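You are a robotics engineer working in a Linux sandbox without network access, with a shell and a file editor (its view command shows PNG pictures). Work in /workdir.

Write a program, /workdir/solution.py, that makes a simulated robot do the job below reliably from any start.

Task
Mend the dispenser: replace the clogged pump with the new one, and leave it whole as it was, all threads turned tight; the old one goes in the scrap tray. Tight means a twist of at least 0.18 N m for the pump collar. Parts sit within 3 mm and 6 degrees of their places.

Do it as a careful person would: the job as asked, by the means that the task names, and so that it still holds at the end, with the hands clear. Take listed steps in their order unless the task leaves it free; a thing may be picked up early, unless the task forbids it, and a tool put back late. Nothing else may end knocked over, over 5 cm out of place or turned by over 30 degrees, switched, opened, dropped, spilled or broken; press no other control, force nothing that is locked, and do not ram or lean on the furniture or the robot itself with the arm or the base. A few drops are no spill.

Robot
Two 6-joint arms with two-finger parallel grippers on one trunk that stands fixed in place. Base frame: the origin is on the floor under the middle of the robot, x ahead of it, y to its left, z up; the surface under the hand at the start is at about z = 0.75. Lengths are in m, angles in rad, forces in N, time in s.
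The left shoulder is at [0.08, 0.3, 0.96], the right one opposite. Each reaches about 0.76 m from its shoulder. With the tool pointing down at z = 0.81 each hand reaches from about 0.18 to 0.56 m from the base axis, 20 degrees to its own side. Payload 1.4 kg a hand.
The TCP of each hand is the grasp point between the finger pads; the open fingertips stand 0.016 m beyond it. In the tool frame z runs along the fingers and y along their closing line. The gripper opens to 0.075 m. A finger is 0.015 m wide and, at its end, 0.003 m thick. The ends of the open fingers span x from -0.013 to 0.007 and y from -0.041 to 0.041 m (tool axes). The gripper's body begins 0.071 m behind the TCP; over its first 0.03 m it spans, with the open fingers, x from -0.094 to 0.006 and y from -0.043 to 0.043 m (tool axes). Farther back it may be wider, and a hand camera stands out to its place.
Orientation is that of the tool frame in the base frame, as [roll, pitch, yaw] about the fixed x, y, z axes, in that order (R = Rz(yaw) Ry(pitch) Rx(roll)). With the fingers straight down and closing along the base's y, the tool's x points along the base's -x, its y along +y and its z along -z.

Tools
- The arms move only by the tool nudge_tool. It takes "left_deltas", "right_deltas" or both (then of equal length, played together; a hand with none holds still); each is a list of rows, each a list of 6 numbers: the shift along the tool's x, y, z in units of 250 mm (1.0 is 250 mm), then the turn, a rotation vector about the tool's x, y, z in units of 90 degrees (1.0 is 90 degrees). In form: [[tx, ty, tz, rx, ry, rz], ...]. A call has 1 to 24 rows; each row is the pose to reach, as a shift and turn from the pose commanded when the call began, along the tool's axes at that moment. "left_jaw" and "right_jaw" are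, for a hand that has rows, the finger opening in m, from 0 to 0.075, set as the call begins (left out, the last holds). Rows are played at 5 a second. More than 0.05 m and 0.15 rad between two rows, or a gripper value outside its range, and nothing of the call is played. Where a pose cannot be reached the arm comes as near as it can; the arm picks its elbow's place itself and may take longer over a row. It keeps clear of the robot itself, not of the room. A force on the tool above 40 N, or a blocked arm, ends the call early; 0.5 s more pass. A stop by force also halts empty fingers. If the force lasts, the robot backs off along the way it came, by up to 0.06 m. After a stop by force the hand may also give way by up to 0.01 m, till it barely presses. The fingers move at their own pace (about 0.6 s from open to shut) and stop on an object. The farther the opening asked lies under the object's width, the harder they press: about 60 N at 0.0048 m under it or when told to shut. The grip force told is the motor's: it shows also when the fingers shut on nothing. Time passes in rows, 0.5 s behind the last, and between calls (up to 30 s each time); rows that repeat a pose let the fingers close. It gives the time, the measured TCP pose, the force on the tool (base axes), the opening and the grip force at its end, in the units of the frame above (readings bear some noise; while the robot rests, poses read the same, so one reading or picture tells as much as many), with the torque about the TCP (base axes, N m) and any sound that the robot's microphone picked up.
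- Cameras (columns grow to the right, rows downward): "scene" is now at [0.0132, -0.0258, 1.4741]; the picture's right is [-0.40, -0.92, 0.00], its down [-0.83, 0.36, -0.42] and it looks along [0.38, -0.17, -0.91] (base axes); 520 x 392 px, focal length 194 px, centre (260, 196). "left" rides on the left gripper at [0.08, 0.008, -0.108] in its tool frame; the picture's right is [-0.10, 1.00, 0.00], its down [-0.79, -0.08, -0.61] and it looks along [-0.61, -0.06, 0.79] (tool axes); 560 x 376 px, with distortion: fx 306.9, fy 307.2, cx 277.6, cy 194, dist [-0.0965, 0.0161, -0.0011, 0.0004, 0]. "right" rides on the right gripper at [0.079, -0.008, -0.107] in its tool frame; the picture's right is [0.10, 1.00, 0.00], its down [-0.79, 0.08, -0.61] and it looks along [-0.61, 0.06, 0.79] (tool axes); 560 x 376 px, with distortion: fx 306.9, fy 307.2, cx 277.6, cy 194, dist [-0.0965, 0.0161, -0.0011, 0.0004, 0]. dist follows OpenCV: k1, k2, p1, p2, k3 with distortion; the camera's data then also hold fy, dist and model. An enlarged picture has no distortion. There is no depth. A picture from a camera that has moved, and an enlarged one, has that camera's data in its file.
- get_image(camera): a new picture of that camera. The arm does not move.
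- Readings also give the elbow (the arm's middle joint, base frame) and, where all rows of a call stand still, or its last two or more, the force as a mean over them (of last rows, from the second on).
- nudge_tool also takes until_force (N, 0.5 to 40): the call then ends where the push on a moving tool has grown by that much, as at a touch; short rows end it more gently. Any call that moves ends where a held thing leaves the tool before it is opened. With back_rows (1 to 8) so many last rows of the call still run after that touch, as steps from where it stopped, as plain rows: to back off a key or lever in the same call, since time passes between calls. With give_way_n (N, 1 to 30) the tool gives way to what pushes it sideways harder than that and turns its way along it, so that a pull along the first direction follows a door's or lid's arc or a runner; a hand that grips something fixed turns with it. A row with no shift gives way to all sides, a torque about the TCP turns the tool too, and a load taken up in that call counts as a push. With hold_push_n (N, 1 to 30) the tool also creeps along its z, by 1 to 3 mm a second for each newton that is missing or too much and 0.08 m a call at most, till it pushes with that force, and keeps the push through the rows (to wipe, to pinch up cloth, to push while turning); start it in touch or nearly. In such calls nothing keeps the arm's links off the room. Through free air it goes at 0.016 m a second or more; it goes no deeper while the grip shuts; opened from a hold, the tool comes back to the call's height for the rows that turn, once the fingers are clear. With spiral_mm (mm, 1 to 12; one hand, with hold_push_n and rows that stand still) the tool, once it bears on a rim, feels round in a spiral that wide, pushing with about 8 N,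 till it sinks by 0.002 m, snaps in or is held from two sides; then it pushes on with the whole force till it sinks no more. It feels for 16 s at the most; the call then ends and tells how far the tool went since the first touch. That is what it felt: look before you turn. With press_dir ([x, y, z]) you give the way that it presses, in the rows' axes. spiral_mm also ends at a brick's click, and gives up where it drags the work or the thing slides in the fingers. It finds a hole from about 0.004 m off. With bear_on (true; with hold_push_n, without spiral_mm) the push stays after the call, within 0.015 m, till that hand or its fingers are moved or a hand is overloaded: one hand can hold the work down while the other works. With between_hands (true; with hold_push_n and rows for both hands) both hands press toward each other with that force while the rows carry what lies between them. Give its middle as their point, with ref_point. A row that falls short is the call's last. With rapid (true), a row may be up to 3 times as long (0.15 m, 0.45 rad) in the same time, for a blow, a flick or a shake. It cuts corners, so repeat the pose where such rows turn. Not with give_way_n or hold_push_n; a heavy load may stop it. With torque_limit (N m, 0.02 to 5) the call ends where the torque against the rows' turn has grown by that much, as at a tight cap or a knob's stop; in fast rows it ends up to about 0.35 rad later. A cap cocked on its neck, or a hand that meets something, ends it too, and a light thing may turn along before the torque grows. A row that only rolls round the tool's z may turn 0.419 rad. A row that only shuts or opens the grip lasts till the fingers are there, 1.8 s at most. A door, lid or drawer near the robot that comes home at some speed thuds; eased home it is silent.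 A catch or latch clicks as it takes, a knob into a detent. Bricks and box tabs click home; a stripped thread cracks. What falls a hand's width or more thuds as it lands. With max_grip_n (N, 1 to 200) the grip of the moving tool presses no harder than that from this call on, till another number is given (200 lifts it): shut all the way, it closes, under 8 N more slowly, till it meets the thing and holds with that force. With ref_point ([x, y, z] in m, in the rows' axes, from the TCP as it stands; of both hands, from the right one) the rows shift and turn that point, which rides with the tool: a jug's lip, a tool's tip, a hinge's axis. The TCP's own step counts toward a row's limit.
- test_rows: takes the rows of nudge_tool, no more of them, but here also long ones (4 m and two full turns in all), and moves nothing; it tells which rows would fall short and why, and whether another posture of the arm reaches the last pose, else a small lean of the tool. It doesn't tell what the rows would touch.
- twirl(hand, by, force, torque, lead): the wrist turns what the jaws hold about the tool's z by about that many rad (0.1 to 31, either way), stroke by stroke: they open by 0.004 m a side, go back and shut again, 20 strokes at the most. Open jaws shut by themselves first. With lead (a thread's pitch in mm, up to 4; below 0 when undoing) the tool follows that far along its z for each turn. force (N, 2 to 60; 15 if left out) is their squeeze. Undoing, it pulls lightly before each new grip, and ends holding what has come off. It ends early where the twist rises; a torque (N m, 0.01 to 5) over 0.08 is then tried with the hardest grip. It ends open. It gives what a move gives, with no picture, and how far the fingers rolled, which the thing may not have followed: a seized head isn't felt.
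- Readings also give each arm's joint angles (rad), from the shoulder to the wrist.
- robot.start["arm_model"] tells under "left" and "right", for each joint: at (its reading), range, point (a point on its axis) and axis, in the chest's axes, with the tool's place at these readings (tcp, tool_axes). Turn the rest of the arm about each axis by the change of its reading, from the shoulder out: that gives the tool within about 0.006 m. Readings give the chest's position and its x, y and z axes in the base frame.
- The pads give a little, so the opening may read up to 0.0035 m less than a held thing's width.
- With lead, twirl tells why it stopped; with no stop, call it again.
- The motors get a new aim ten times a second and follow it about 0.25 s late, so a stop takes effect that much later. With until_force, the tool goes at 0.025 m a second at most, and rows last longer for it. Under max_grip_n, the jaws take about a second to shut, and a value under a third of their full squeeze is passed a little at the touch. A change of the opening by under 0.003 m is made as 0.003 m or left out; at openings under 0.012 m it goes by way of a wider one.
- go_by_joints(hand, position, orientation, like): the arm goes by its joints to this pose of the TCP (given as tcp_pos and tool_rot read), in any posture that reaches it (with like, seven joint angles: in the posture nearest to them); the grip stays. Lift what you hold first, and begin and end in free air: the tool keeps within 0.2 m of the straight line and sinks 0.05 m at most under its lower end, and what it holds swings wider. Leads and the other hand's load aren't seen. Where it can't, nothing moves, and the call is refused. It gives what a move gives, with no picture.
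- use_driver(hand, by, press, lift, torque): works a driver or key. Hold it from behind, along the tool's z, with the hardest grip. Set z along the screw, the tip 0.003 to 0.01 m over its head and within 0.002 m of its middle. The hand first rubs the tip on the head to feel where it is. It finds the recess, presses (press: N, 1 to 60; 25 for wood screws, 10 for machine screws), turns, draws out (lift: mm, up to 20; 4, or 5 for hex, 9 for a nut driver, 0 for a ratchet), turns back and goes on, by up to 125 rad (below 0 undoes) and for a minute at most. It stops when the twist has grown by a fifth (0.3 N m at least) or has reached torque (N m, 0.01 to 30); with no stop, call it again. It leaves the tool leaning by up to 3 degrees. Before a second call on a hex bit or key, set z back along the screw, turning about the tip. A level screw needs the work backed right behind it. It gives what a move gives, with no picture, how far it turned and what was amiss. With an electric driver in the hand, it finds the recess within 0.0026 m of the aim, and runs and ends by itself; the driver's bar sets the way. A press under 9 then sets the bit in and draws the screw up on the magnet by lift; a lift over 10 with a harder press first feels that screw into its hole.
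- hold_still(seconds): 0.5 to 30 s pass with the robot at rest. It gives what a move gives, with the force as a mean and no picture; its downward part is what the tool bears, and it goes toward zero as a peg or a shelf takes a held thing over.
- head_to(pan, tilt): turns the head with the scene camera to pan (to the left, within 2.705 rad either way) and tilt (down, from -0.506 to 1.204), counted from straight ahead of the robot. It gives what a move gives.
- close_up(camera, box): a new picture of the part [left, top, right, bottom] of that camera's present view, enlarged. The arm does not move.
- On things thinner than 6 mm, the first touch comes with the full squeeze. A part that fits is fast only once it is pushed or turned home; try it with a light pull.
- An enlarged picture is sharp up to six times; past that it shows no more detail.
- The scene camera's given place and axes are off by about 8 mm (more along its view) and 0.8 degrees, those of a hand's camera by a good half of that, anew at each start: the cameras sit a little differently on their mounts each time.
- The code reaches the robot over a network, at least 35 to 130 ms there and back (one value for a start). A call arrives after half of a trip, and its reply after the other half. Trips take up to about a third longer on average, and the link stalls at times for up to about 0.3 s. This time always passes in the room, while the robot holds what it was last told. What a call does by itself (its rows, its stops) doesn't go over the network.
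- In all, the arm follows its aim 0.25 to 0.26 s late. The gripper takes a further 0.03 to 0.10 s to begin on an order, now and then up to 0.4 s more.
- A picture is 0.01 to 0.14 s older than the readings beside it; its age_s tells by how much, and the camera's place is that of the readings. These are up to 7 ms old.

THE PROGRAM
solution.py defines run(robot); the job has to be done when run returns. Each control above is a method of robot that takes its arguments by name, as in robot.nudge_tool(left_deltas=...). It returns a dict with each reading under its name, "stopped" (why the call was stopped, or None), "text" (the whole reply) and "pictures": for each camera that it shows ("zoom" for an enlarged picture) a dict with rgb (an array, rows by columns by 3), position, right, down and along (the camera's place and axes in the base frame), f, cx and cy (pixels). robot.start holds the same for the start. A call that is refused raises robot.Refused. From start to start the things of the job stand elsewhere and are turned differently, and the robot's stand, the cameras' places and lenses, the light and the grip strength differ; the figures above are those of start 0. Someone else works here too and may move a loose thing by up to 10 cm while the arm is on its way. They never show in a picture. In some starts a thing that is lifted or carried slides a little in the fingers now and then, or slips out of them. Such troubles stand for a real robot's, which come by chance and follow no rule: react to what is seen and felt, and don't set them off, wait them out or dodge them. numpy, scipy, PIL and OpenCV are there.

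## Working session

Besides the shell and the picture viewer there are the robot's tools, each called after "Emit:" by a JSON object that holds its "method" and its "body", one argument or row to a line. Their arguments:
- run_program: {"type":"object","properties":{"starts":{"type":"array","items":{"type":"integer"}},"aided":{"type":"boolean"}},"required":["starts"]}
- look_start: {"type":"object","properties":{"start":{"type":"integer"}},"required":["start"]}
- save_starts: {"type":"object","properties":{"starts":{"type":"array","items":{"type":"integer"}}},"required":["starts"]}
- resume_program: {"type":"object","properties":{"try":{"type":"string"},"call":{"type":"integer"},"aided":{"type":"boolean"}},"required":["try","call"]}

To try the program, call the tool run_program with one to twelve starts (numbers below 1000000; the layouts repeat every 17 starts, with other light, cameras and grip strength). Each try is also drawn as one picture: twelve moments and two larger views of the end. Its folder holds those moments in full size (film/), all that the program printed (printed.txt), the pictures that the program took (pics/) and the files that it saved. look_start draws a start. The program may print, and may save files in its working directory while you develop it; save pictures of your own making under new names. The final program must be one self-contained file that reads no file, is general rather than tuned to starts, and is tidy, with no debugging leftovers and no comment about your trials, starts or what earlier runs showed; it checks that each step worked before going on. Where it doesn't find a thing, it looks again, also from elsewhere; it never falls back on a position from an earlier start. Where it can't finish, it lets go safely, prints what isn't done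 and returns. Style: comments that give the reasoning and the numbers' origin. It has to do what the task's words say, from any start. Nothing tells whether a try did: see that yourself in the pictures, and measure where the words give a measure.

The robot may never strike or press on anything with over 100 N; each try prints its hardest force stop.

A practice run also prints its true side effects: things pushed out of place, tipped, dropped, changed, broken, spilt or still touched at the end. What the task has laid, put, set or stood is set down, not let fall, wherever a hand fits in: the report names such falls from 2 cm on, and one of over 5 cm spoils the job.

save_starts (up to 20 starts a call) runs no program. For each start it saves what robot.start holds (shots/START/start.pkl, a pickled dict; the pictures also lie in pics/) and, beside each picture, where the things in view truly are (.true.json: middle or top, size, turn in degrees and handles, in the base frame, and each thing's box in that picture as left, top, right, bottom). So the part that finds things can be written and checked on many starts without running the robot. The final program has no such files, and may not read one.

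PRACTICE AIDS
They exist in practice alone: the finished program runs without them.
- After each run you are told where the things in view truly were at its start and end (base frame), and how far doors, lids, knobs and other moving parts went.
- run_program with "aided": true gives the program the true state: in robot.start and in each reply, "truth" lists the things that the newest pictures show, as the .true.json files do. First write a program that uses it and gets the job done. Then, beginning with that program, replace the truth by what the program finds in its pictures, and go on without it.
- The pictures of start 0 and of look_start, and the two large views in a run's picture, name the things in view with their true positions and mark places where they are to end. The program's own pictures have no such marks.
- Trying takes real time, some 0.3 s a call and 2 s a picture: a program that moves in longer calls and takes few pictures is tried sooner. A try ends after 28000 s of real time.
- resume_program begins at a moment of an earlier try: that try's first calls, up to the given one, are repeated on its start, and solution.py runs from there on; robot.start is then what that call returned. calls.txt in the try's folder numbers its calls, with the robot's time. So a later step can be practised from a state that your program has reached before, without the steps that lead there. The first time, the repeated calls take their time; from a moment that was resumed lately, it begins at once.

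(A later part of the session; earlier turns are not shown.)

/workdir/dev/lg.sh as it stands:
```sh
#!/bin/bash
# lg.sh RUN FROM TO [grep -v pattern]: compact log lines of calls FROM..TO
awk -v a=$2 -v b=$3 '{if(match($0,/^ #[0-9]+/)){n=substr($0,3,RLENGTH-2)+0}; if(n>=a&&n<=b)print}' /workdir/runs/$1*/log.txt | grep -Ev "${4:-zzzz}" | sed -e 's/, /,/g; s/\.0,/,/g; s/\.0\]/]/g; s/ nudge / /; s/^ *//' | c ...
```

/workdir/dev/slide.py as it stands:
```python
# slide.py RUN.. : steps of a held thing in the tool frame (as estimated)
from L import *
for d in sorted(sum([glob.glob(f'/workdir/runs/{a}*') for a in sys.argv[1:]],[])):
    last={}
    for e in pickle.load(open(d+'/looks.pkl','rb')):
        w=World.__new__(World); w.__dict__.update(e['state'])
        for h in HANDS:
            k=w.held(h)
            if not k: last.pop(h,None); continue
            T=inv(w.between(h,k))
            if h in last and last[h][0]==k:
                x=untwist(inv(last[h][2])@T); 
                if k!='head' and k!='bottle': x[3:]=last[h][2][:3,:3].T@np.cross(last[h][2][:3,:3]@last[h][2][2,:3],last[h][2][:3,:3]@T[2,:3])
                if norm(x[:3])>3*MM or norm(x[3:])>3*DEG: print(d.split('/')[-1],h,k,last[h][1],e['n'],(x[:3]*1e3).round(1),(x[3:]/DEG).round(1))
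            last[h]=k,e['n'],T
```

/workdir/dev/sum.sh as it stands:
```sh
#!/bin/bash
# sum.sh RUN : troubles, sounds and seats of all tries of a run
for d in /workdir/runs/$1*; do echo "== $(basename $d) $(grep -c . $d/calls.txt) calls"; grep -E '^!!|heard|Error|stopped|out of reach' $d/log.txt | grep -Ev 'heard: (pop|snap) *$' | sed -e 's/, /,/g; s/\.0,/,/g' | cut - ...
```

Emit:
{"method": "run_program", "body": {
  "starts": [10,11,12,13,14,15,16,100003,250017,480121,777001,912345]
}}

```text
start 10: the program ran to its end; ended at 886 s after 690 calls; force stops 0; side effects: none; picture: runs/023_start10/film.png
truly, at the start (base frame, m): hand wash dispenser middle [0.462, 0.227, 0.81], turned -67.0 degrees; new pump middle [0.579, 0.306, 0.826], turned -84.0 degrees; pump head middle [0.458, 0.225, 0.904], turned -67.0 degrees; pump collar middle [0.462, 0.227, 0.867], turned -67.0 degrees; dust cover middle [0.462, 0.227, 0.884], turned -67.0 degrees; disp scrap top [0.465, -0.294, 0.754], turned -64.0 degrees; scrap tray middle [0.465, -0.294, 0.759], turned -64.0 degrees; green spares tray middle [0.579, 0.306, 0.793], turned -84.0 degrees; crumpled wet wipe middle [0.694, -0.176, 0.762], its own corners [[0.628, -0.137, 0.778], [0.66, -0.213, 0.753], [0.73, -0.23, 0.77], [0.719, -0.133, 0.753]], 54% lying open; fresh wet wipe middle [0.74, -0.291, 0.76], its own corners [[0.664, -0.272, 0.76], [0.665, -0.31, 0.76], [0.815, -0.31, 0.76], [0.814, -0.272, 0.76]], 65% lying open; pack of wet wipes middle [0.74, -0.292, 0.759]; plastic basket middle [0.773, -0.243, 0.788], turned -90.0 degrees; dish cloth middle [0.643, -0.592, 0.751], its own corners [[0.548, -0.493, 0.751], [0.543, -0.681, 0.751], [0.731, -0.688, 0.751], [0.737, -0.5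, 0.751]], 100% lying open; folded wet wipe middle [0.808, -0.17, 0.755], its own corners [[0.775, -0.132, 0.753], [0.774, -0.132, 0.753], [0.775, -0.133, 0.754], [0.776, -0.132, 0.754]], 27% lying open
truly, at the end (base frame, m): hand wash dispenser middle [0.459, 0.232, 0.81], turned -65.0 degrees; new pump middle [0.46, 0.231, 0.839], turned -122.0 degrees; pump head middle [0.455, 0.23, 0.904], turned -69.0 degrees; pump collar middle [0.459, 0.232, 0.867], turned -44.0 degrees; dust cover middle [0.459, 0.232, 0.884], turned -77.0 degrees; clogged pump middle [0.47, -0.292, 0.764], turned -177.0 degrees; disp scrap top [0.465, -0.294, 0.754], turned -64.0 degrees; scrap tray middle [0.465, -0.294, 0.759], turned -64.0 degrees; green spares tray middle [0.579, 0.306, 0.793], turned -84.0 degrees
truly, parts that move: spray bottle trigger turns from 0 (shut) to 20 (open) degrees: -0 at the start, -0 to -0 on the way, -0 at the end

start 11: the program ran to its end; ended at 57 s after 37 calls; force stops 0; side effects: disp bottle is still touched; picture: runs/023_start11/film.png
truly, at the start (base frame, m): hand wash dispenser middle [0.531, 0.244, 0.81], turned -48.0 degrees; pump head middle [0.528, 0.241, 0.904], turned -48.0 degrees; pump collar middle [0.531, 0.244, 0.867], turned -48.0 degrees; dust cover middle [0.531, 0.244, 0.884], turned -48.0 degrees; clogged pump middle [0.531, 0.244, 0.839], turned -48.0 degrees; disp scrap top [0.415, -0.298, 0.754], turned -118.0 degrees; scrap tray middle [0.415, -0.298, 0.759], turned -118.0 degrees; green spares tray middle [0.5, 0.4, 0.793], turned -96.0 degrees; crumpled wet wipe middle [0.644, -0.176, 0.762], its own corners [[0.578, -0.137, 0.778], [0.61, -0.213, 0.753], [0.68, -0.23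, 0.77], [0.669, -0.133, 0.753]], 54% lying open; fresh wet wipe middle [0.69, -0.291, 0.76], its own corners [[0.614, -0.272, 0.76], [0.615, -0.31, 0.76], [0.765, -0.31, 0.76], [0.764, -0.272, 0.76]], 65% lying open; pack of wet wipes middle [0.69, -0.292, 0.759]; leaflet middle [0.701, 0.131, 0.883], turned -93.0 degrees; plastic basket middle [0.723, -0.243, 0.788], turned -90.0 degrees; dish cloth middle [0.593, -0.592, 0.751], its own corners [[0.498, -0.493, 0.751], [0.493, -0.681, 0.751], [0.681, -0.688, 0.751], [0.687, -0.5, 0.751]], 100% lying open; folded wet wipe middle [0.758, -0.17, 0.755], its own corners [[0.725, -0.132, 0.753], [0.724, -0.132, 0.753], [0.725, -0.133, 0.754], [0.726, -0.132, 0.754]], 27% lying open
truly, at the end (base frame, m): hand wash dispenser middle [0.516, 0.224, 0.821], turned -48.0 degrees; new pump middle [0.5, 0.4, 0.826], turned -96.0 degrees; pump head middle [0.512, 0.22, 0.914], turned -48.0 degrees; pump collar middle [0.516, 0.223, 0.878], turned -48.0 degrees; dust cover middle [0.516, 0.223, 0.895], turned -48.0 degrees; clogged pump middle [0.516, 0.223, 0.849], turned -48.0 degrees; disp scrap top [0.415, -0.298, 0.754], turned -118.0 degrees; green spares tray middle [0.5, 0.4, 0.793], turned -96.0 degrees; leaflet middle [0.701, 0.131, 0.883], turned -93.0 degrees; crumpled wet wipe middle [0.644, -0.176, 0.762], its own corners [[0.578, -0.137, 0.778], [0.61, -0.213, 0.753], [0.68, -0.23, 0.77], [0.669, -0.133, 0.753]], 54% lying open
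the right hand was stopped: stopped in row 12 (right hand): the arm was blocked; the commanded pose is now the measured one; looking again
the right hand is not clear of the bottle; looking again
the right hand is not clear of the bottle; looking again
the right hand is not clear of the bottle; looking again

start 12: the program ran to its end; ended at 260 s after 157 calls; force stops 0; side effects: disp head is still touched; picture: runs/023_start12/film.png
truly, at the start (base frame, m): hand wash dispenser middle [0.417, -0.098, 0.81], turned -54.0 degrees; new pump middle [0.393, 0.188, 0.826], turned -77.0 degrees; pump head middle [0.413, -0.101, 0.904], turned -54.0 degrees; pump collar middle [0.417, -0.098, 0.867], turned -54.0 degrees; dust cover middle [0.417, -0.098, 0.884], turned -54.0 degrees; disp scrap top [0.377, -0.457, 0.754], turned -99.0 degrees; green spares tray middle [0.393, 0.188, 0.793], turned -77.0 degrees; scrap tray middle [0.377, -0.457, 0.759], turned -99.0 degrees; crumpled wet wipe middle [0.594, -0.326, 0.762], its own corners [[0.528, -0.287, 0.778], [0.56, -0.363, 0.753], [0.63, -0.38, 0.77], [0.619, -0.283, 0.753]], 54% lying open; fresh wet wipe middle [0.64, -0.441, 0.76], its own corners [[0.564, -0.422, 0.76], [0.565, -0.46, 0.76], [0.715, -0.46, 0.76], [0.714, -0.422, 0.76]], 65% lying open; pack of wet wipes middle [0.64, -0.442, 0.759]; plastic basket middle [0.673, -0.393, 0.788], turned -90.0 degrees; folded wet wipe middle [0.708, -0.32, 0.755], its own corners [[0.675, -0.282, 0.753], [0.674, -0.282, 0.753], [0.675, -0.283, 0.754], [0.676, -0.282, 0.754]], 27% lying open; leaflet middle [0.646, 0.023, 0.883], turned -90.0 degrees
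truly, at the end (base frame, m): hand wash dispenser middle [0.374, 0.074, 0.81], turned 26.0 degrees; new pump middle [0.404, 0.202, 0.826], turned -73.0 degrees; pump head middle [0.272, 0.422, 0.99], turned 135.0 degrees; pump collar middle [0.374, 0.074, 0.867], turned 27.0 degrees; dust cover middle [0.378, 0.309, 0.789], turned 59.0 degrees; clogged pump middle [0.374, 0.074, 0.839], turned 27.0 degrees; disp scrap top [0.377, -0.457, 0.754], turned -99.0 degrees; scrap tray middle [0.377, -0.457, 0.759], turned -99.0 degrees; green spares tray middle [0.405, 0.202, 0.793], turned -73.0 degrees; crumpled wet wipe middle [0.594, -0.326, 0.762], its own corners [[0.528, -0.287, 0.778], [0.56, -0.363, 0.753], [0.63, -0.38, 0.77], [0.619, -0.283, 0.753]], 54% lying open
the head does not rest on the table; looking again
there is no room to put the head down; looking again
there is no room to put the head down; looking again
there is no room to put the head down; looking again

start 13: the program ran to its end; ended at 842 s after 615 calls; force stops 0; side effects: none; picture: runs/023_start13/film.png
truly, at the start (base frame, m): hand wash dispenser middle [0.489, 0.082, 0.81], turned -160.0 degrees; new pump middle [0.491, 0.288, 0.826], turned -67.0 degrees; pump head middle [0.488, 0.086, 0.904], turned -160.0 degrees; pump collar middle [0.489, 0.082, 0.867], turned -160.0 degrees; dust cover middle [0.489, 0.082, 0.884], turned -160.0 degrees; disp scrap top [0.371, -0.328, 0.754], turned -84.0 degrees; scrap tray middle [0.371, -0.328, 0.759], turned -84.0 degrees; green spares tray middle [0.491, 0.288, 0.793], turned -67.0 degrees; crumpled wet wipe middle [0.644, -0.276, 0.762], its own corners [[0.578, -0.237, 0.778], [0.61, -0.313, 0.753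], [0.68, -0.33, 0.77], [0.669, -0.233, 0.753]], 54% lying open; fresh wet wipe middle [0.69, -0.391, 0.76], its own corners [[0.614, -0.372, 0.76], [0.615, -0.41, 0.76], [0.765, -0.41, 0.76], [0.764, -0.372, 0.76]], 65% lying open; pack of wet wipes middle [0.69, -0.392, 0.759]; plastic basket middle [0.723, -0.343, 0.788], turned -90.0 degrees; folded wet wipe middle [0.758, -0.27, 0.755], its own corners [[0.725, -0.232, 0.753], [0.724, -0.232, 0.753], [0.725, -0.233, 0.754], [0.726, -0.232, 0.754]], 27% lying open; leaflet middle [0.709, 0.031, 0.883], turned -91.0 degrees
truly, at the end (base frame, m): hand wash dispenser middle [0.354, 0.15, 0.81], turned -141.0 degrees; new pump middle [0.355, 0.15, 0.839], turned -93.0 degrees; pump head middle [0.292, 0.328, 0.761], turned -98.0 degrees; pump collar middle [0.354, 0.15, 0.867], turned -162.0 degrees; dust cover middle [0.352, 0.342, 0.789], turned -135.0 degrees; clogged pump middle [0.373, -0.326, 0.764], turned 16.0 degrees; disp scrap top [0.371, -0.328, 0.754], turned -84.0 degrees; scrap tray middle [0.371, -0.328, 0.759], turned -84.0 degrees; green spares tray middle [0.489, 0.289, 0.793], turned -67.0 degrees
the head is not where it was; looking again
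the head is not where it was; looking again
the head is not where it was; looking again
the head is not where it was; looking again

start 14: the program ran to its end; ended at 72 s after 50 calls; force stops 0; side effects: none; picture: runs/023_start14/film.png
truly, at the start (base frame, m): hand wash dispenser middle [0.451, 0.198, 0.81], turned -114.0 degrees; new pump middle [0.425, 0.348, 0.826], turned -80.0 degrees; pump head middle [0.447, 0.2, 0.904], turned -114.0 degrees; pump collar middle [0.451, 0.198, 0.867], turned -114.0 degrees; dust cover middle [0.451, 0.198, 0.884], turned -114.0 degrees; disp scrap top [0.33, -0.266, 0.754], turned -120.0 degrees; scrap tray middle [0.33, -0.266, 0.759], turned -120.0 degrees; green spares tray middle [0.425, 0.348, 0.793], turned -80.0 degrees; crumpled wet wipe middle [0.594, -0.176, 0.762], its own corners [[0.528, -0.137, 0.778], [0.56, -0.213, 0.753], [0.63, -0.23, 0.77], [0.619, -0.133, 0.753]], 54% lying open; fresh wet wipe middle [0.64, -0.291, 0.76], its own corners [[0.564, -0.272, 0.76], [0.565, -0.31, 0.76], [0.715, -0.31, 0.76], [0.714, -0.272, 0.76]], 65% lying open; pack of wet wipes middle [0.64, -0.292, 0.759]; plastic basket middle [0.673, -0.243, 0.788], turned -90.0 degrees; leaflet middle [0.611, 0.161, 0.883], turned -90.0 degrees; dish cloth middle [0.543, -0.592, 0.751], its own corners [[0.448, -0.493, 0.751], [0.443, -0.681, 0.751], [0.631, -0.688, 0.751], [0.637, -0.5, 0.751]], 100% lying open; folded wet wipe middle [0.708, -0.17, 0.755], its own corners [[0.675, -0.132, 0.753], [0.674, -0.132, 0.753], [0.675, -0.133, 0.754], [0.676, -0.132, 0.754]], 27% lying open
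truly, at the end (base frame, m): hand wash dispenser middle [0.451, 0.198, 0.81], turned -114.0 degrees; new pump middle [0.425, 0.348, 0.826], turned -80.0 degrees; pump head middle [0.447, 0.2, 0.904], turned -114.0 degrees; pump collar middle [0.451, 0.198, 0.867], turned -114.0 degrees; dust cover middle [0.451, 0.198, 0.884], turned -114.0 degrees; disp scrap top [0.33, -0.266, 0.754], turned -120.0 degrees; green spares tray middle [0.425, 0.348, 0.793], turned -80.0 degrees; scrap tray middle [0.33, -0.266, 0.759], turned -120.0 degrees; dish cloth middle [0.543, -0.592, 0.751], its own corners [[0.448, -0.493, 0.751], [0.443, -0.681, 0.751], [0.631, -0.688, 0.751], [0.637, -0.5, 0.751]], 100% lying open
truly, parts that move: spray bottle trigger turns from 0 (shut) to 20 (open) degrees: -0 at the start, -0 to -0 on the way, -0 at the end
the bottle is not to be seen; looking again
the bottle is not to be seen; looking again
the bottle is not to be seen; looking again
the bottle is not to be seen; looking again

start 15: the program ran to its end; ended at 939 s after 674 calls; force stops 0; side effects: none; picture: runs/023_start15/film.png
truly, at the start (base frame, m): hand wash dispenser middle [0.394, 0.18, 0.81], turned -31.0 degrees; new pump middle [0.465, 0.445, 0.826], turned -74.0 degrees; pump head middle [0.392, 0.176, 0.904], turned -31.0 degrees; pump collar middle [0.394, 0.18, 0.867], turned -31.0 degrees; dust cover middle [0.394, 0.18, 0.884], turned -31.0 degrees; clogged pump middle [0.394, 0.18, 0.839], turned -31.0 degrees; disp scrap top [0.43, -0.233, 0.754], turned -79.0 degrees; scrap tray middle [0.43, -0.233, 0.759], turned -79.0 degrees; green spares tray middle [0.465, 0.445, 0.793], turned -74.0 degrees; leaflet middle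 [0.68, 0.179, 0.883], turned -86.0 degrees; fresh wet wipe middle [0.69, -0.241, 0.76], its own corners [[0.614, -0.222, 0.76], [0.615, -0.26, 0.76], [0.765, -0.26, 0.76], [0.764, -0.222, 0.76]], 65% lying open; pack of wet wipes middle [0.69, -0.242, 0.759]; crumpled wet wipe middle [0.644, -0.126, 0.762], its own corners [[0.578, -0.087, 0.778], [0.61, -0.163, 0.753], [0.68, -0.18, 0.77], [0.669, -0.083, 0.753]], 54% lying open; dish cloth middle [0.593, -0.542, 0.751], its own corners [[0.498, -0.443, 0.751], [0.493, -0.631, 0.751], [0.681, -0.638, 0.751], [0.687, -0.45, 0.751]], 100% lying open; plastic basket middle [0.723, -0.193, 0.788], turned -90.0 degrees; folded wet wipe middle [0.758, -0.12, 0.755], its own corners [[0.725, -0.082, 0.753], [0.724, -0.082, 0.753], [0.725, -0.083, 0.754], [0.726, -0.082, 0.754]], 27% lying open
truly, at the end (base frame, m): hand wash dispenser middle [0.371, 0.143, 0.81], turned -51.0 degrees; new pump middle [0.372, 0.143, 0.839], turned -114.0 degrees; pump head middle [0.368, 0.14, 0.904], turned -53.0 degrees; pump collar middle [0.371, 0.143, 0.867], turned -29.0 degrees; dust cover middle [0.278, 0.382, 0.789], turned -54.0 degrees; clogged pump middle [0.43, -0.231, 0.764], turned -174.0 degrees; disp scrap top [0.43, -0.233, 0.754], turned -79.0 degrees; green spares tray middle [0.465, 0.444, 0.793], turned -74.0 degrees; scrap tray middle [0.43, -0.233, 0.759], turned -79.0 degrees; dish cloth middle [0.593, -0.542, 0.751], its own corners [[0.498, -0.443, 0.751], [0.493, -0.631, 0.751], [0.681, -0.638, 0.751], [0.687, -0.45, 0.751]], 100% lying open
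truly, parts that move: spray bottle trigger turns from 0 (shut) to 20 (open) degrees: -0 at the start, -0 to -0 on the way, -0 at the end
the cover is not where it was; looking again
there is no room to take the cover; looking again
there is no room to take the cover; looking again
there is no room to take the cover; looking again

start 16: the program ran to its end; ended at 836 s after 685 calls; force stops 0; side effects: none; picture: runs/023_start16/film.png
truly, at the start (base frame, m): hand wash dispenser middle [0.364, 0.158, 0.81], turned -74.0 degrees; new pump middle [0.429, 0.296, 0.826], turned -56.0 degrees; pump head middle [0.36, 0.157, 0.904], turned -74.0 degrees; pump collar middle [0.364, 0.158, 0.867], turned -74.0 degrees; dust cover middle [0.364, 0.158, 0.884], turned -74.0 degrees; clogged pump middle [0.364, 0.158, 0.839], turned -74.0 degrees; disp scrap top [0.381, -0.265, 0.754], turned -72.0 degrees; green spares tray middle [0.429, 0.296, 0.793], turned -56.0 degrees; scrap tray middle [0.381, -0.265, 0.759], turned -72.0 degrees; crumpled wet wipe middle [0.594, -0.276, 0.762], its own corners [[0.528, -0.237, 0.778], [0.56, -0.313, 0.753], [0.63, -0.33, 0.77], [0.619, -0.233, 0.753]], 54% lying open; fresh wet wipe middle [0.64, -0.391, 0.76], its own corners [[0.564, -0.372, 0.76], [0.565, -0.41, 0.76], [0.715, -0.41, 0.76], [0.714, -0.372, 0.76]], 65% lying open; pack of wet wipes middle [0.64, -0.392, 0.759]; leaflet middle [0.624, 0.113, 0.883], turned -90.0 degrees; plastic basket middle [0.673, -0.343, 0.788], turned -90.0 degrees; folded wet wipe middle [0.708, -0.27, 0.755], its own corners [[0.675, -0.232, 0.753], [0.674, -0.232, 0.753], [0.675, -0.233, 0.754], [0.676, -0.232, 0.754]], 27% lying open; dish cloth middle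 [0.543, -0.692, 0.751], its own corners [[0.448, -0.593, 0.751], [0.443, -0.781, 0.751], [0.631, -0.788, 0.751], [0.637, -0.6, 0.751]], 100% lying open
truly, at the end (base frame, m): hand wash dispenser middle [0.351, 0.158, 0.81], turned -73.0 degrees; new pump middle [0.351, 0.157, 0.839], turned -13.0 degrees; pump head middle [0.347, 0.156, 0.904], turned -73.0 degrees; pump collar middle [0.351, 0.158, 0.867], turned -74.0 degrees; dust cover middle [0.351, 0.158, 0.884], turned -95.0 degrees; clogged pump middle [0.376, -0.266, 0.764], turned 146.0 degrees; disp scrap top [0.381, -0.265, 0.754], turned -72.0 degrees; scrap tray middle [0.381, -0.265, 0.759], turned -72.0 degrees; green spares tray middle [0.428, 0.297, 0.793], turned -56.0 degrees; crumpled wet wipe middle [0.594, -0.276, 0.762], its own corners [[0.528, -0.237, 0.778], [0.56, -0.313, 0.753], [0.63, -0.33, 0.77], [0.619, -0.233, 0.753]], 54% lying open; fresh wet wipe middle [0.64, -0.391, 0.76], its own corners [[0.564, -0.372, 0.76], [0.565, -0.41, 0.76], [0.715, -0.41, 0.76], [0.714, -0.372, 0.76]], 65% lying open; pack of wet wipes middle [0.64, -0.392, 0.759]

start 100003: the program ran to its end; ended at 661 s after 450 calls; force stops 0; side effects: none; picture: runs/023_start100003/film.png
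truly, at the start (base frame, m): hand wash dispenser middle [0.505, 0.114, 0.81], turned -49.0 degrees; new pump middle [0.553, 0.345, 0.826], turned -94.0 degrees; pump head middle [0.502, 0.112, 0.904], turned -49.0 degrees; pump collar middle [0.505, 0.114, 0.867], turned -49.0 degrees; dust cover middle [0.505, 0.114, 0.884], turned -49.0 degrees; clogged pump middle [0.505, 0.114, 0.839], turned -49.0 degrees; disp scrap top [0.493, -0.332, 0.754], turned -81.0 degrees; scrap tray middle [0.493, -0.332, 0.759], turned -81.0 degrees; green spares tray middle [0.553, 0.345, 0.793], turned -94.0 degrees; leaflet middle [0.762, 0.21, 0.883], turned -89.0 degrees; crumpled wet wipe middle [0.744, -0.226, 0.762], its own corners [[0.678, -0.187, 0.778], [0.71, -0.263, 0.753], [0.78, -0.28, 0.77], [0.769, -0.183, 0.753]], 54% lying open; fresh wet wipe middle [0.79, -0.341, 0.76], its own corners [[0.714, -0.322, 0.76], [0.715, -0.36, 0.76], [0.865, -0.36, 0.76], [0.864, -0.322, 0.76]], 65% lying open; pack of wet wipes middle [0.79, -0.342, 0.759]; plastic basket middle [0.823, -0.293, 0.788], turned -90.0 degrees
truly, at the end (base frame, m): hand wash dispenser middle [0.386, 0.143, 0.81], turned -54.0 degrees; new pump middle [0.387, 0.144, 0.839], turned -123.0 degrees; pump head middle [0.38, 0.277, 0.761], turned -57.0 degrees; pump collar middle [0.41, 0.236, 0.76], turned -38.0 degrees; dust cover middle [0.382, 0.411, 0.789], turned -34.0 degrees; clogged pump middle [0.493, -0.333, 0.764], turned -10.0 degrees; disp scrap top [0.493, -0.332, 0.754], turned -81.0 degrees; scrap tray middle [0.493, -0.332, 0.759], turned -81.0 degrees; green spares tray middle [0.553, 0.345, 0.793], turned -94.0 degrees
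the collar is not where it was; looking again
the collar is not where it was; looking again
the collar is not where it was; looking again
the collar is not where it was; looking again

start 250017: the program ran to its end; ended at 856 s after 685 calls; force stops 0; side effects: none; picture: runs/023_start250017/film.png
truly, at the start (base frame, m): hand wash dispenser middle [0.394, 0.18, 0.81], turned -31.0 degrees; new pump middle [0.465, 0.445, 0.826], turned -74.0 degrees; pump head middle [0.392, 0.176, 0.904], turned -31.0 degrees; pump collar middle [0.394, 0.18, 0.867], turned -31.0 degrees; dust cover middle [0.394, 0.18, 0.884], turned -31.0 degrees; clogged pump middle [0.394, 0.18, 0.839], turned -31.0 degrees; disp scrap top [0.43, -0.233, 0.754], turned -79.0 degrees; scrap tray middle [0.43, -0.233, 0.759], turned -79.0 degrees; green spares tray middle [0.465, 0.445, 0.793], turned -74.0 degrees; leaflet middle [0.68, 0.179, 0.883], turned -86.0 degrees; fresh wet wipe middle [0.69, -0.241, 0.76], its own corners [[0.614, -0.222, 0.76], [0.615, -0.26, 0.76], [0.765, -0.26, 0.76], [0.764, -0.222, 0.76]], 65% lying open; pack of wet wipes middle [0.69, -0.242, 0.759]; crumpled wet wipe middle [0.644, -0.126, 0.762], its own corners [[0.578, -0.087, 0.778], [0.61, -0.163, 0.753], [0.68, -0.18, 0.77], [0.669, -0.083, 0.753]], 54% lying open; dish cloth middle [0.593, -0.542, 0.751], its own corners [[0.498, -0.443, 0.751], [0.493, -0.631, 0.751], [0.681, -0.638, 0.751], [0.687, -0.45, 0.751]], 100% lying open; plastic basket middle [0.723, -0.193, 0.788], turned -90.0 degrees; folded wet wipe middle [0.758, -0.12, 0.755], its own corners [[0.725, -0.082, 0.753], [0.724, -0.082, 0.753], [0.725, -0.083, 0.754], [0.726, -0.082, 0.754]], 27% lying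 open
truly, at the end (base frame, m): hand wash dispenser middle [0.392, 0.181, 0.81], turned -33.0 degrees; new pump middle [0.393, 0.18, 0.839], turned -94.0 degrees; pump head middle [0.391, 0.177, 0.904], turned -32.0 degrees; pump collar middle [0.392, 0.181, 0.867], turned 42.0 degrees; dust cover middle [0.392, 0.181, 0.884], turned -67.0 degrees; clogged pump middle [0.428, -0.234, 0.764], turned -173.0 degrees; disp scrap top [0.43, -0.233, 0.754], turned -79.0 degrees; green spares tray middle [0.465, 0.445, 0.793], turned -74.0 degrees; scrap tray middle [0.43, -0.233, 0.759], turned -79.0 degrees; dish cloth middle [0.593, -0.542, 0.751], its own corners [[0.498, -0.443, 0.751], [0.493, -0.631, 0.751], [0.681, -0.638, 0.751], [0.687, -0.45, 0.751]], 100% lying open
truly, parts that move: spray bottle trigger turns from 0 (shut) to 20 (open) degrees: -0 at the start, -0 to -0 on the way, -0 at the end

start 480121: the program ran to its end; ended at 865 s after 620 calls; force stops 0; side effects: none; picture: runs/023_start480121/film.png
truly, at the start (base frame, m): hand wash dispenser middle [0.3, 0.167, 0.81], turned -66.0 degrees; new pump middle [0.397, 0.393, 0.826], turned -59.0 degrees; pump head middle [0.296, 0.165, 0.904], turned -66.0 degrees; pump collar middle [0.3, 0.167, 0.867], turned -66.0 degrees; dust cover middle [0.3, 0.167, 0.884], turned -66.0 degrees; disp scrap top [0.347, -0.179, 0.754], turned -85.0 degrees; green spares tray middle [0.397, 0.393, 0.793], turned -59.0 degrees; scrap tray middle [0.347, -0.179, 0.759], turned -85.0 degrees; leaflet middle [0.648, 0.222, 0.883], turned -92.0 degrees; crumpled wet wipe middle [0.594, -0.176, 0.762], its own corners [[0.528, -0.137, 0.778], [0.56, -0.213, 0.753], [0.63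, -0.23, 0.77], [0.619, -0.133, 0.753]], 54% lying open; fresh wet wipe middle [0.64, -0.291, 0.76], its own corners [[0.564, -0.272, 0.76], [0.565, -0.31, 0.76], [0.715, -0.31, 0.76], [0.714, -0.272, 0.76]], 65% lying open; pack of wet wipes middle [0.64, -0.292, 0.759]; plastic basket middle [0.673, -0.243, 0.788], turned -90.0 degrees; dish cloth middle [0.543, -0.592, 0.751], its own corners [[0.448, -0.493, 0.751], [0.443, -0.681, 0.751], [0.631, -0.688, 0.751], [0.637, -0.5, 0.751]], 100% lying open; folded wet wipe middle [0.708, -0.17, 0.755], its own corners [[0.675, -0.132, 0.753], [0.674, -0.132, 0.753], [0.675, -0.133, 0.754], [0.676, -0.132, 0.754]], 27% lying open; elbow rub bottle middle [0.801, 0.171, 0.815], turned -94.0 degrees
truly, at the end (base frame, m): hand wash dispenser middle [0.372, 0.137, 0.81], turned -142.0 degrees; new pump middle [0.372, 0.137, 0.839], turned -103.0 degrees; pump head middle [0.295, 0.251, 0.761], turned -95.0 degrees; pump collar middle [0.372, 0.137, 0.867], turned -100.0 degrees; dust cover middle [0.285, 0.369, 0.789], turned -122.0 degrees; clogged pump middle [0.342, -0.181, 0.764], turned -170.0 degrees; disp scrap top [0.347, -0.179, 0.754], turned -85.0 degrees; green spares tray middle [0.397, 0.393, 0.793], turned -59.0 degrees; scrap tray middle [0.347, -0.179, 0.759], turned -85.0 degrees; dish cloth middle [0.543, -0.592, 0.751], its own corners [[0.448, -0.493, 0.751], [0.443, -0.681, 0.751], [0.631, -0.688, 0.751], [0.637, -0.5, 0.751]], 100% lying open
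truly, parts that move: spray bottle trigger turns from 0 (shut) to 20 (open) degrees: -0 at the start, -0 to -0 on the way, -0 at the end
the head is not where it was; looking again
the head is not where it was; looking again
the head is not where it was; looking again
the head is not where it was; looking again

start 777001: the program ran to its end; ended at 925 s after 701 calls; force stops 0; side effects: none; picture: runs/023_start777001/film.png
truly, at the start (base frame, m): hand wash dispenser middle [0.364, 0.158, 0.81], turned -74.0 degrees; new pump middle [0.429, 0.296, 0.826], turned -56.0 degrees; pump head middle [0.36, 0.157, 0.904], turned -74.0 degrees; pump collar middle [0.364, 0.158, 0.867], turned -74.0 degrees; dust cover middle [0.364, 0.158, 0.884], turned -74.0 degrees; clogged pump middle [0.364, 0.158, 0.839], turned -74.0 degrees; disp scrap top [0.381, -0.265, 0.754], turned -72.0 degrees; green spares tray middle [0.429, 0.296, 0.793], turned -56.0 degrees; scrap tray middle [0.381, -0.265, 0.759], turned -72.0 degrees; crumpled wet wipe middle [0.594, -0.276, 0.762], its own corners [[0.528, -0.237, 0.778], [0.56, -0.313, 0.753], [0.63, -0.33, 0.77], [0.619, -0.233, 0.753]], 54% lying open; fresh wet wipe middle [0.64, -0.391, 0.76], its own corners [[0.564, -0.372, 0.76], [0.565, -0.41, 0.76], [0.715, -0.41, 0.76], [0.714, -0.372, 0.76]], 65% lying open; pack of wet wipes middle [0.64, -0.392, 0.759]; leaflet middle [0.624, 0.113, 0.883], turned -90.0 degrees; plastic basket middle [0.673, -0.343, 0.788], turned -90.0 degrees; folded wet wipe middle [0.708, -0.27, 0.755], its own corners [[0.675, -0.232, 0.753], [0.674, -0.232, 0.753], [0.675, -0.233, 0.754], [0.676, -0.232, 0.754]], 27% lying open; dish cloth middle [0.543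, -0.692, 0.751], its own corners [[0.448, -0.593, 0.751], [0.443, -0.781, 0.751], [0.631, -0.788, 0.751], [0.637, -0.6, 0.751]], 100% lying open
truly, at the end (base frame, m): hand wash dispenser middle [0.345, 0.162, 0.81], turned -70.0 degrees; new pump middle [0.344, 0.162, 0.839], turned -7.0 degrees; pump head middle [0.341, 0.161, 0.904], turned -69.0 degrees; pump collar middle [0.345, 0.162, 0.867], turned -90.0 degrees; dust cover middle [0.345, 0.162, 0.884], turned -93.0 degrees; clogged pump middle [0.367, -0.268, 0.764], turned -178.0 degrees; disp scrap top [0.379, -0.265, 0.754], turned -73.0 degrees; scrap tray middle [0.379, -0.265, 0.759], turned -73.0 degrees; green spares tray middle [0.429, 0.296, 0.793], turned -56.0 degrees; crumpled wet wipe middle [0.594, -0.276, 0.762], its own corners [[0.528, -0.237, 0.778], [0.56, -0.313, 0.753], [0.63, -0.33, 0.77], [0.619, -0.233, 0.753]], 54% lying open; fresh wet wipe middle [0.64, -0.391, 0.76], its own corners [[0.564, -0.372, 0.76], [0.565, -0.41, 0.76], [0.715, -0.41, 0.76], [0.714, -0.372, 0.76]], 65% lying open; pack of wet wipes middle [0.64, -0.392, 0.759]
the bottle is not to be seen; looking again

start 912345: the program ran to its end; ended at 921 s after 683 calls; force stops 0; side effects: none; picture: runs/023_start912345/film.png
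truly, at the start (base frame, m): hand wash dispenser middle [0.408, 0.053, 0.81], turned -99.0 degrees; new pump middle [0.451, 0.292, 0.826], turned -67.0 degrees; pump head middle [0.404, 0.054, 0.904], turned -99.0 degrees; pump collar middle [0.408, 0.053, 0.867], turned -99.0 degrees; dust cover middle [0.408, 0.053, 0.884], turned -99.0 degrees; disp scrap top [0.37, -0.369, 0.754], turned -59.0 degrees; green spares tray middle [0.451, 0.292, 0.793], turned -67.0 degrees; scrap tray middle [0.37, -0.369, 0.759], turned -59.0 degrees; crumpled wet wipe middle [0.644, -0.276, 0.762], its own corners [[0.578, -0.237, 0.778], [0.61, -0.313, 0.753], [0.68, -0.33, 0.77], [0.669, -0.233, 0.753]], 54% lying open; pack of wet wipes middle [0.69, -0.392, 0.759]; leaflet middle [0.678, 0.12, 0.883], turned -93.0 degrees; plastic basket middle [0.723, -0.343, 0.788], turned -90.0 degrees; folded wet wipe middle [0.758, -0.27, 0.755], its own corners [[0.725, -0.232, 0.753], [0.724, -0.232, 0.753], [0.725, -0.233, 0.754], [0.726, -0.232, 0.754]], 27% lying open
truly, at the end (base frame, m): hand wash dispenser middle [0.359, 0.141, 0.81], turned -142.0 degrees; new pump middle [0.359, 0.14, 0.839], turned -94.0 degrees; pump head middle [0.356, 0.143, 0.904], turned -142.0 degrees; pump collar middle [0.359, 0.141, 0.867], turned -43.0 degrees; dust cover middle [0.314, 0.288, 0.789], turned -136.0 degrees; clogged pump middle [0.365, -0.372, 0.764], turned 146.0 degrees; disp scrap top [0.369, -0.369, 0.754], turned -59.0 degrees; scrap tray middle [0.369, -0.369, 0.759], turned -59.0 degrees; green spares tray middle [0.45, 0.292, 0.793], turned -67.0 degrees
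the cover is not where it was; looking again
there is no room to take the cover; looking again
there is no room to take the cover; looking again
there is no room to take the cover; looking again
```

```bash
cd /workdir && for r in 13 15 100003 480121 912345 12; do echo == $r; grep -E '^(    = (cover|head|collar)|!!)' runs/023_start$r/log.txt | cut -c1-170 | awk '!s[$0]++' | grep -v 'est \[[0-9., ]*, \(8[0-9][0-9]\|9[0-9][0-9]\)\.[0-9]\]'; done
```

```text
== 13
    = cover est [353.2, 340.4, 750.0] yaw 43 tilt 0.0
    = head est [355.2, 252.1, 750.0] yaw -97 tilt 0.0
    = collar est [278.1, 264.6, 750.0] yaw -61 tilt 0.0
!! TROUBLE the head is not where it was [('put_on', 1727), ('fetch', 1691), ('find_nozzle', 1550), ('must_see', 1141)]
== 15
    = cover est [356.4, 399.9, 750.0] yaw -51 tilt 0.0
    = head est [354.2, 280.6, 750.0] yaw -58 tilt 0.0
    = collar est [416.1, 279.0, 750.0] yaw -147 tilt 0.0
    = head est [357.2, 281.0, 750.0] yaw -58 tilt 0.0
!! TROUBLE the cover is not where it was [('put_on', 1727), ('fetch', 1693), ('take', 1276), ('must_see', 1141)]
!! TROUBLE there is no room to take the cover [('put_on', 1727), ('fetch', 1693), ('choose_grip', 1256), ('best', 873)]
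== 100003
    = cover est [383.1, 413.2, 750.0] yaw 55 tilt 0.0
    = head est [385.1, 279.4, 750.0] yaw -58 tilt 0.0
    = collar est [445.2, 279.6, 750.0] yaw -57 tilt 0.0
!! TROUBLE the collar is not where it was [('put_on', 1727), ('fetch', 1693), ('take', 1276), ('must_see', 1141)]
!! TROUBLE the collar is not where it was [('put_on', 1727), ('fetch', 1693), ('take', 1274), ('must_see', 1141)]
== 480121
    = cover est [279.8, 369.5, 750.0] yaw -36 tilt 0.0
    = head est [370.9, 275.5, 750.0] yaw -96 tilt 0.0
    = collar est [311.4, 290.6, 750.0] yaw -143 tilt 0.0
    = head est [374.0, 278.0, 750.0] yaw -95 tilt 0.0
!! TROUBLE the head is not where it was [('put_on', 1727), ('fetch', 1693), ('take', 1276), ('must_see', 1141)]
!! TROUBLE the head is not where it was [('put_on', 1727), ('fetch', 1691), ('find_nozzle', 1550), ('must_see', 1141)]
== 912345
    = cover est [326.2, 349.2, 750.0] yaw -45 tilt 0.0
    = head est [325.1, 256.1, 750.0] yaw -112 tilt 0.0
    = collar est [263.7, 271.8, 750.0] yaw -167 tilt 0.0
    = head est [325.9, 256.1, 750.0] yaw -113 tilt 0.0
!! TROUBLE the cover is not where it was [('put_on', 1727), ('fetch', 1693), ('take', 1276), ('must_see', 1141)]
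!! TROUBLE there is no room to take the cover [('put_on', 1727), ('fetch', 1693), ('choose_grip', 1256), ('best', 873)]
== 12
    = cover est [370.9, 308.3, 750.0] yaw 61 tilt 0.0
!! TROUBLE the head does not rest on the table [('park', 1600), ('set_down', 1357)]
!! TROUBLE there is no room to put the head down [('park', 1600), ('best', 873)]
```

```bash
cd /workdir/dev && python3 slide.py 023; ./sum.sh 023 240 3 | grep -v 'is not where'; ./lg.sh 023_start11 14 37 look
```

```text
023_start12 left head 105 113 [-11.9  -1.7  27.3] [-0.3  0.6  3.9]
023_start777001 left cover 618 621 [ 1.3  0.  -3.3] [ 0.  -0.1 -0. ]
== 023_start10 690 calls
== 023_start100003 450 calls
== 023_start11 37 calls
 #26 t41 nudge r 12x[-89.2,6,-0.2,-0.5,-10.2,1.6]  p [519.7,230.5,829.6] F [-0.5,-1.7,-1.2] Mz 0.01 w 57.5 g 33 stops so far: 1 | stopped in row 12 (right hand): the arm was blocked; the commanded pose is now the measured one
!! TROUBLE the right hand was stopped: stopped in row 12 (right hand): the arm was blocked; the commanded pose is now the measured one [('take_off',1561),('steady',1513),('carry_bottle',1496),('lift',1330),('move',1040),('play',1020)]
 #28 t44 nudge r 8x[-78.4,3.5,-6.9,-0.6,-12.7,2.2]  p [513.7,223.4,830.1] F [0.2,1.9,-1.9] Mz -0.01 w 57.8 g 34 stops so far: 2 | stopped in row 8 (right hand): the arm was blocked; the commanded pose is now the measured one
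== 023_start12 157 calls
!! TROUBLE the head does not rest on the table [('park',1600),('set_down',1357)]
!! TROUBLE there is no room to put the head down [('park',1600),('best',873)]
!! TROUBLE there is no room to put the head down [('park',1600),('best',873)]
== 023_start13 615 calls
== 023_start14 50 calls
!! TROUBLE the bottle is not to be seen []
!! TROUBLE the bottle is not to be seen []
!! TROUBLE the bottle is not to be seen []
== 023_start15 674 calls
!! TROUBLE there is no room to take the cover [('put_on',1727),('fetch',1693),('choose_grip',1256),('best',873)]
!! TROUBLE there is no room to take the cover [('put_on',1727),('fetch',1693),('choose_grip',1256),('best',873)]
== 023_start16 685 calls
== 023_start250017 685 calls
== 023_start480121 620 calls
== 023_start777001 701 calls
!! TROUBLE the bottle is not to be seen []
== 023_start912345 683 calls
!! TROUBLE there is no room to take the cover [('put_on',1727),('fetch',1693),('choose_grip',1256),('best',873)]
!! TROUBLE there is no room to take the cover [('put_on',1727),('fetch',1693),('choose_grip',1256),('best',873)]
#14 t27 r 6x[-15.3,19.2,42.7,-1,-2.6,1.7] {'right_jaw': 0.075} p [491.7,206.9,840.4] F [-0.7,-1.3,0.3] Mz -0.02 w 75.0 g 0 
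#16 t28 r 2x[5,4.7,15,-0.8,0.1,0.2]  p [498.8,220.2,831.1] F [-1.8,-3.1,1.2] Mz 0.02 w 75.0 g 0 
#18 t30 r 1x[-0.2,-3,1.4,-0.6,0,-0]  p [499.9,221.3,831.4] F [-2.5,-2.6,1.5] Mz -0.01 w 75.0 g 0 
#19 t31 r 1x[-0.7,-3.2,0.7,0.2,0.2,-0.2]  p [502.8,219.5,831.7] F [1.3,0.4,0.1] Mz -0.01 w 75.0 g 0 
#20 t32 r 6x[-0.2,0.2,27.9,0,0,-0.2]  p [523.1,236.3,825.7] F [-2.6,-3.5,1.2] Mz -0.04 w 75.0 g 0 
#22 t34 r 1x[1.3,-3,-1.5,-0.3,-0.3,-0.1]  p [522.4,233.9,823.9] F [0.3,0.4,0.9] Mz -0.01 w 75.0 g 0 
#23 t34 r 1x[-2.3,0.3,0.4,-0.2,-0.2,0.1]  p [522.9,233.7,823.6] F [-2.3,-1.3,0.9] Mz -0.03 w 75.0 g 0 
#24 t35 r 1x[-2.5,0.8,0.1,0,-0.2,0.1]  p [522.8,234,824.9] F [0.2,1.3,-0.2] Mz 0.0 w 75.0 g 0 
#25 t37 r 1x[0,0,0,0,0,0] {'max_grip_n': 40,'right_jaw': 0.0} p [523.7,235.2,828.6] F [3.3,4.3,-0.4] Mz 0.01 w 57.8 g 35 
#26 t41 r 12x[-89.2,6,-0.2,-0.5,-10.2,1.6]  p [519.7,230.5,829.6] F [-0.5,-1.7,-1.2] Mz 0.01 w 57.5 g 33 stops so far: 1 | stopped in row 12 (right hand): the arm was blocked; the commanded pose is now the measured one
>> withdraw  @26 t41
!! TROUBLE the right hand was stopped: stopped in row 12 (right hand): the arm was blocked; the commanded pose is now the measured one [('take_off',1561),('steady',1513),('carry_bottle',1496),('lift',1330),('move',1040),('play',1020)]
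#27 t42 l 1x[-0.1,1.3,-0.9,0.3,-0.4,-0.3]  p [260.3,419.4,1000.3] F [1.2,-0.3,0.9] Mz 0.04 w 75.0 g 0 stops so far: 1
>> set_down right @27 t42
#28 t44 r 8x[-78.4,3.5,-6.9,-0.6,-12.7,2.2]  p [513.7,223.4,830.1] F [0.2,1.9,-1.9] Mz -0.01 w 57.8 g 34 stops so far: 2 | stopped in row 8 (right hand): the arm was blocked; the commanded pose is now the measured one
>> survey  @28 t44
#29 t45 l 1x[0,0.8,0.3,0.2,-0.1,-0.2]  p [259.7,420.1,1000.2] F [0.6,-0.1,0.4] Mz 0.01 w 75.0 g 0 stops so far: 2
>> withdraw  @29 t45
!! TROUBLE the right hand is not clear of the bottle [('rest',1227)]
#30 t46 l 1x[0,0,-0,0,-0,0]  p [259.7,420.1,1000.2] F [0.5,0.2,0.4] Mz 0.02 w 75.0 g 0 stops so far: 2
>> set_down right @30 t46
#31 t48 r 8x[-77.3,3.7,-4.2,-0.5,-11.8,2.1]  p [510.5,218.9,837.9] F [0.5,1.5,-4.1] Mz 0.02 w 57.8 g 35 stops so far: 3 | stopped in row 8 (right hand): the arm was blocked; the commanded pose is now the measured one
>> survey  @31 t48
#32 t49 l 1x[-0.1,-0.1,0.2,0.3,-0.1,-0.1]  p [259.9,419.4,1000.2] F [0,-0.5,0.5] Mz -0.03 w 75.0 g 0 stops so far: 3
>> withdraw  @32 t49
!! TROUBLE the right hand is not clear of the bottle [('rest',1227)]
#33 t50 l 1x[0,0,0,-0,0,-0]  p [259.9,419.4,1000.1] F [0.6,0.4,-0.3] Mz 0.03 w 75.0 g 0 stops so far: 3
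>> set_down right @33 t50
#34 t52 r 7x[-69.8,4.1,1.4,-0.4,-10.2,1.8]  p [509.8,215.8,845.2] F [0.7,1,-3.4] Mz 0.03 w 57.8 g 35 stops so far: 4 | stopped in row 7 (right hand): the arm was blocked; the commanded pose is now the measured one
>> survey  @34 t52
#35 t53 l 1x[-0.2,0.3,0.2,0.2,-0.1,-0.2]  p [259.9,419.6,1000.1] F [0.6,-0.2,0] Mz 0.04 w 75.0 g 0 stops so far: 4
>> withdraw  @35 t53
!! TROUBLE the right hand is not clear of the bottle [('rest',1227)]
#36 t54 l 1x[0,0,0,0,0,0]  p [259.9,419.6,1000.1] F [-0.3,-0.1,0.3] Mz 0.0 w 75.0 g 0 stops so far: 4
>> set_down right @36 t54
#37 t56 r 7x[-62.7,4.8,6,-0.6,-9,1.5]  p [508.2,214.8,840.1] F [0,0.6,-1.6] Mz 0.01 w 57.8 g 34 stops so far: 5 | stopped in row 7 (right hand): the arm was blocked; the commanded pose is now the measured one
```

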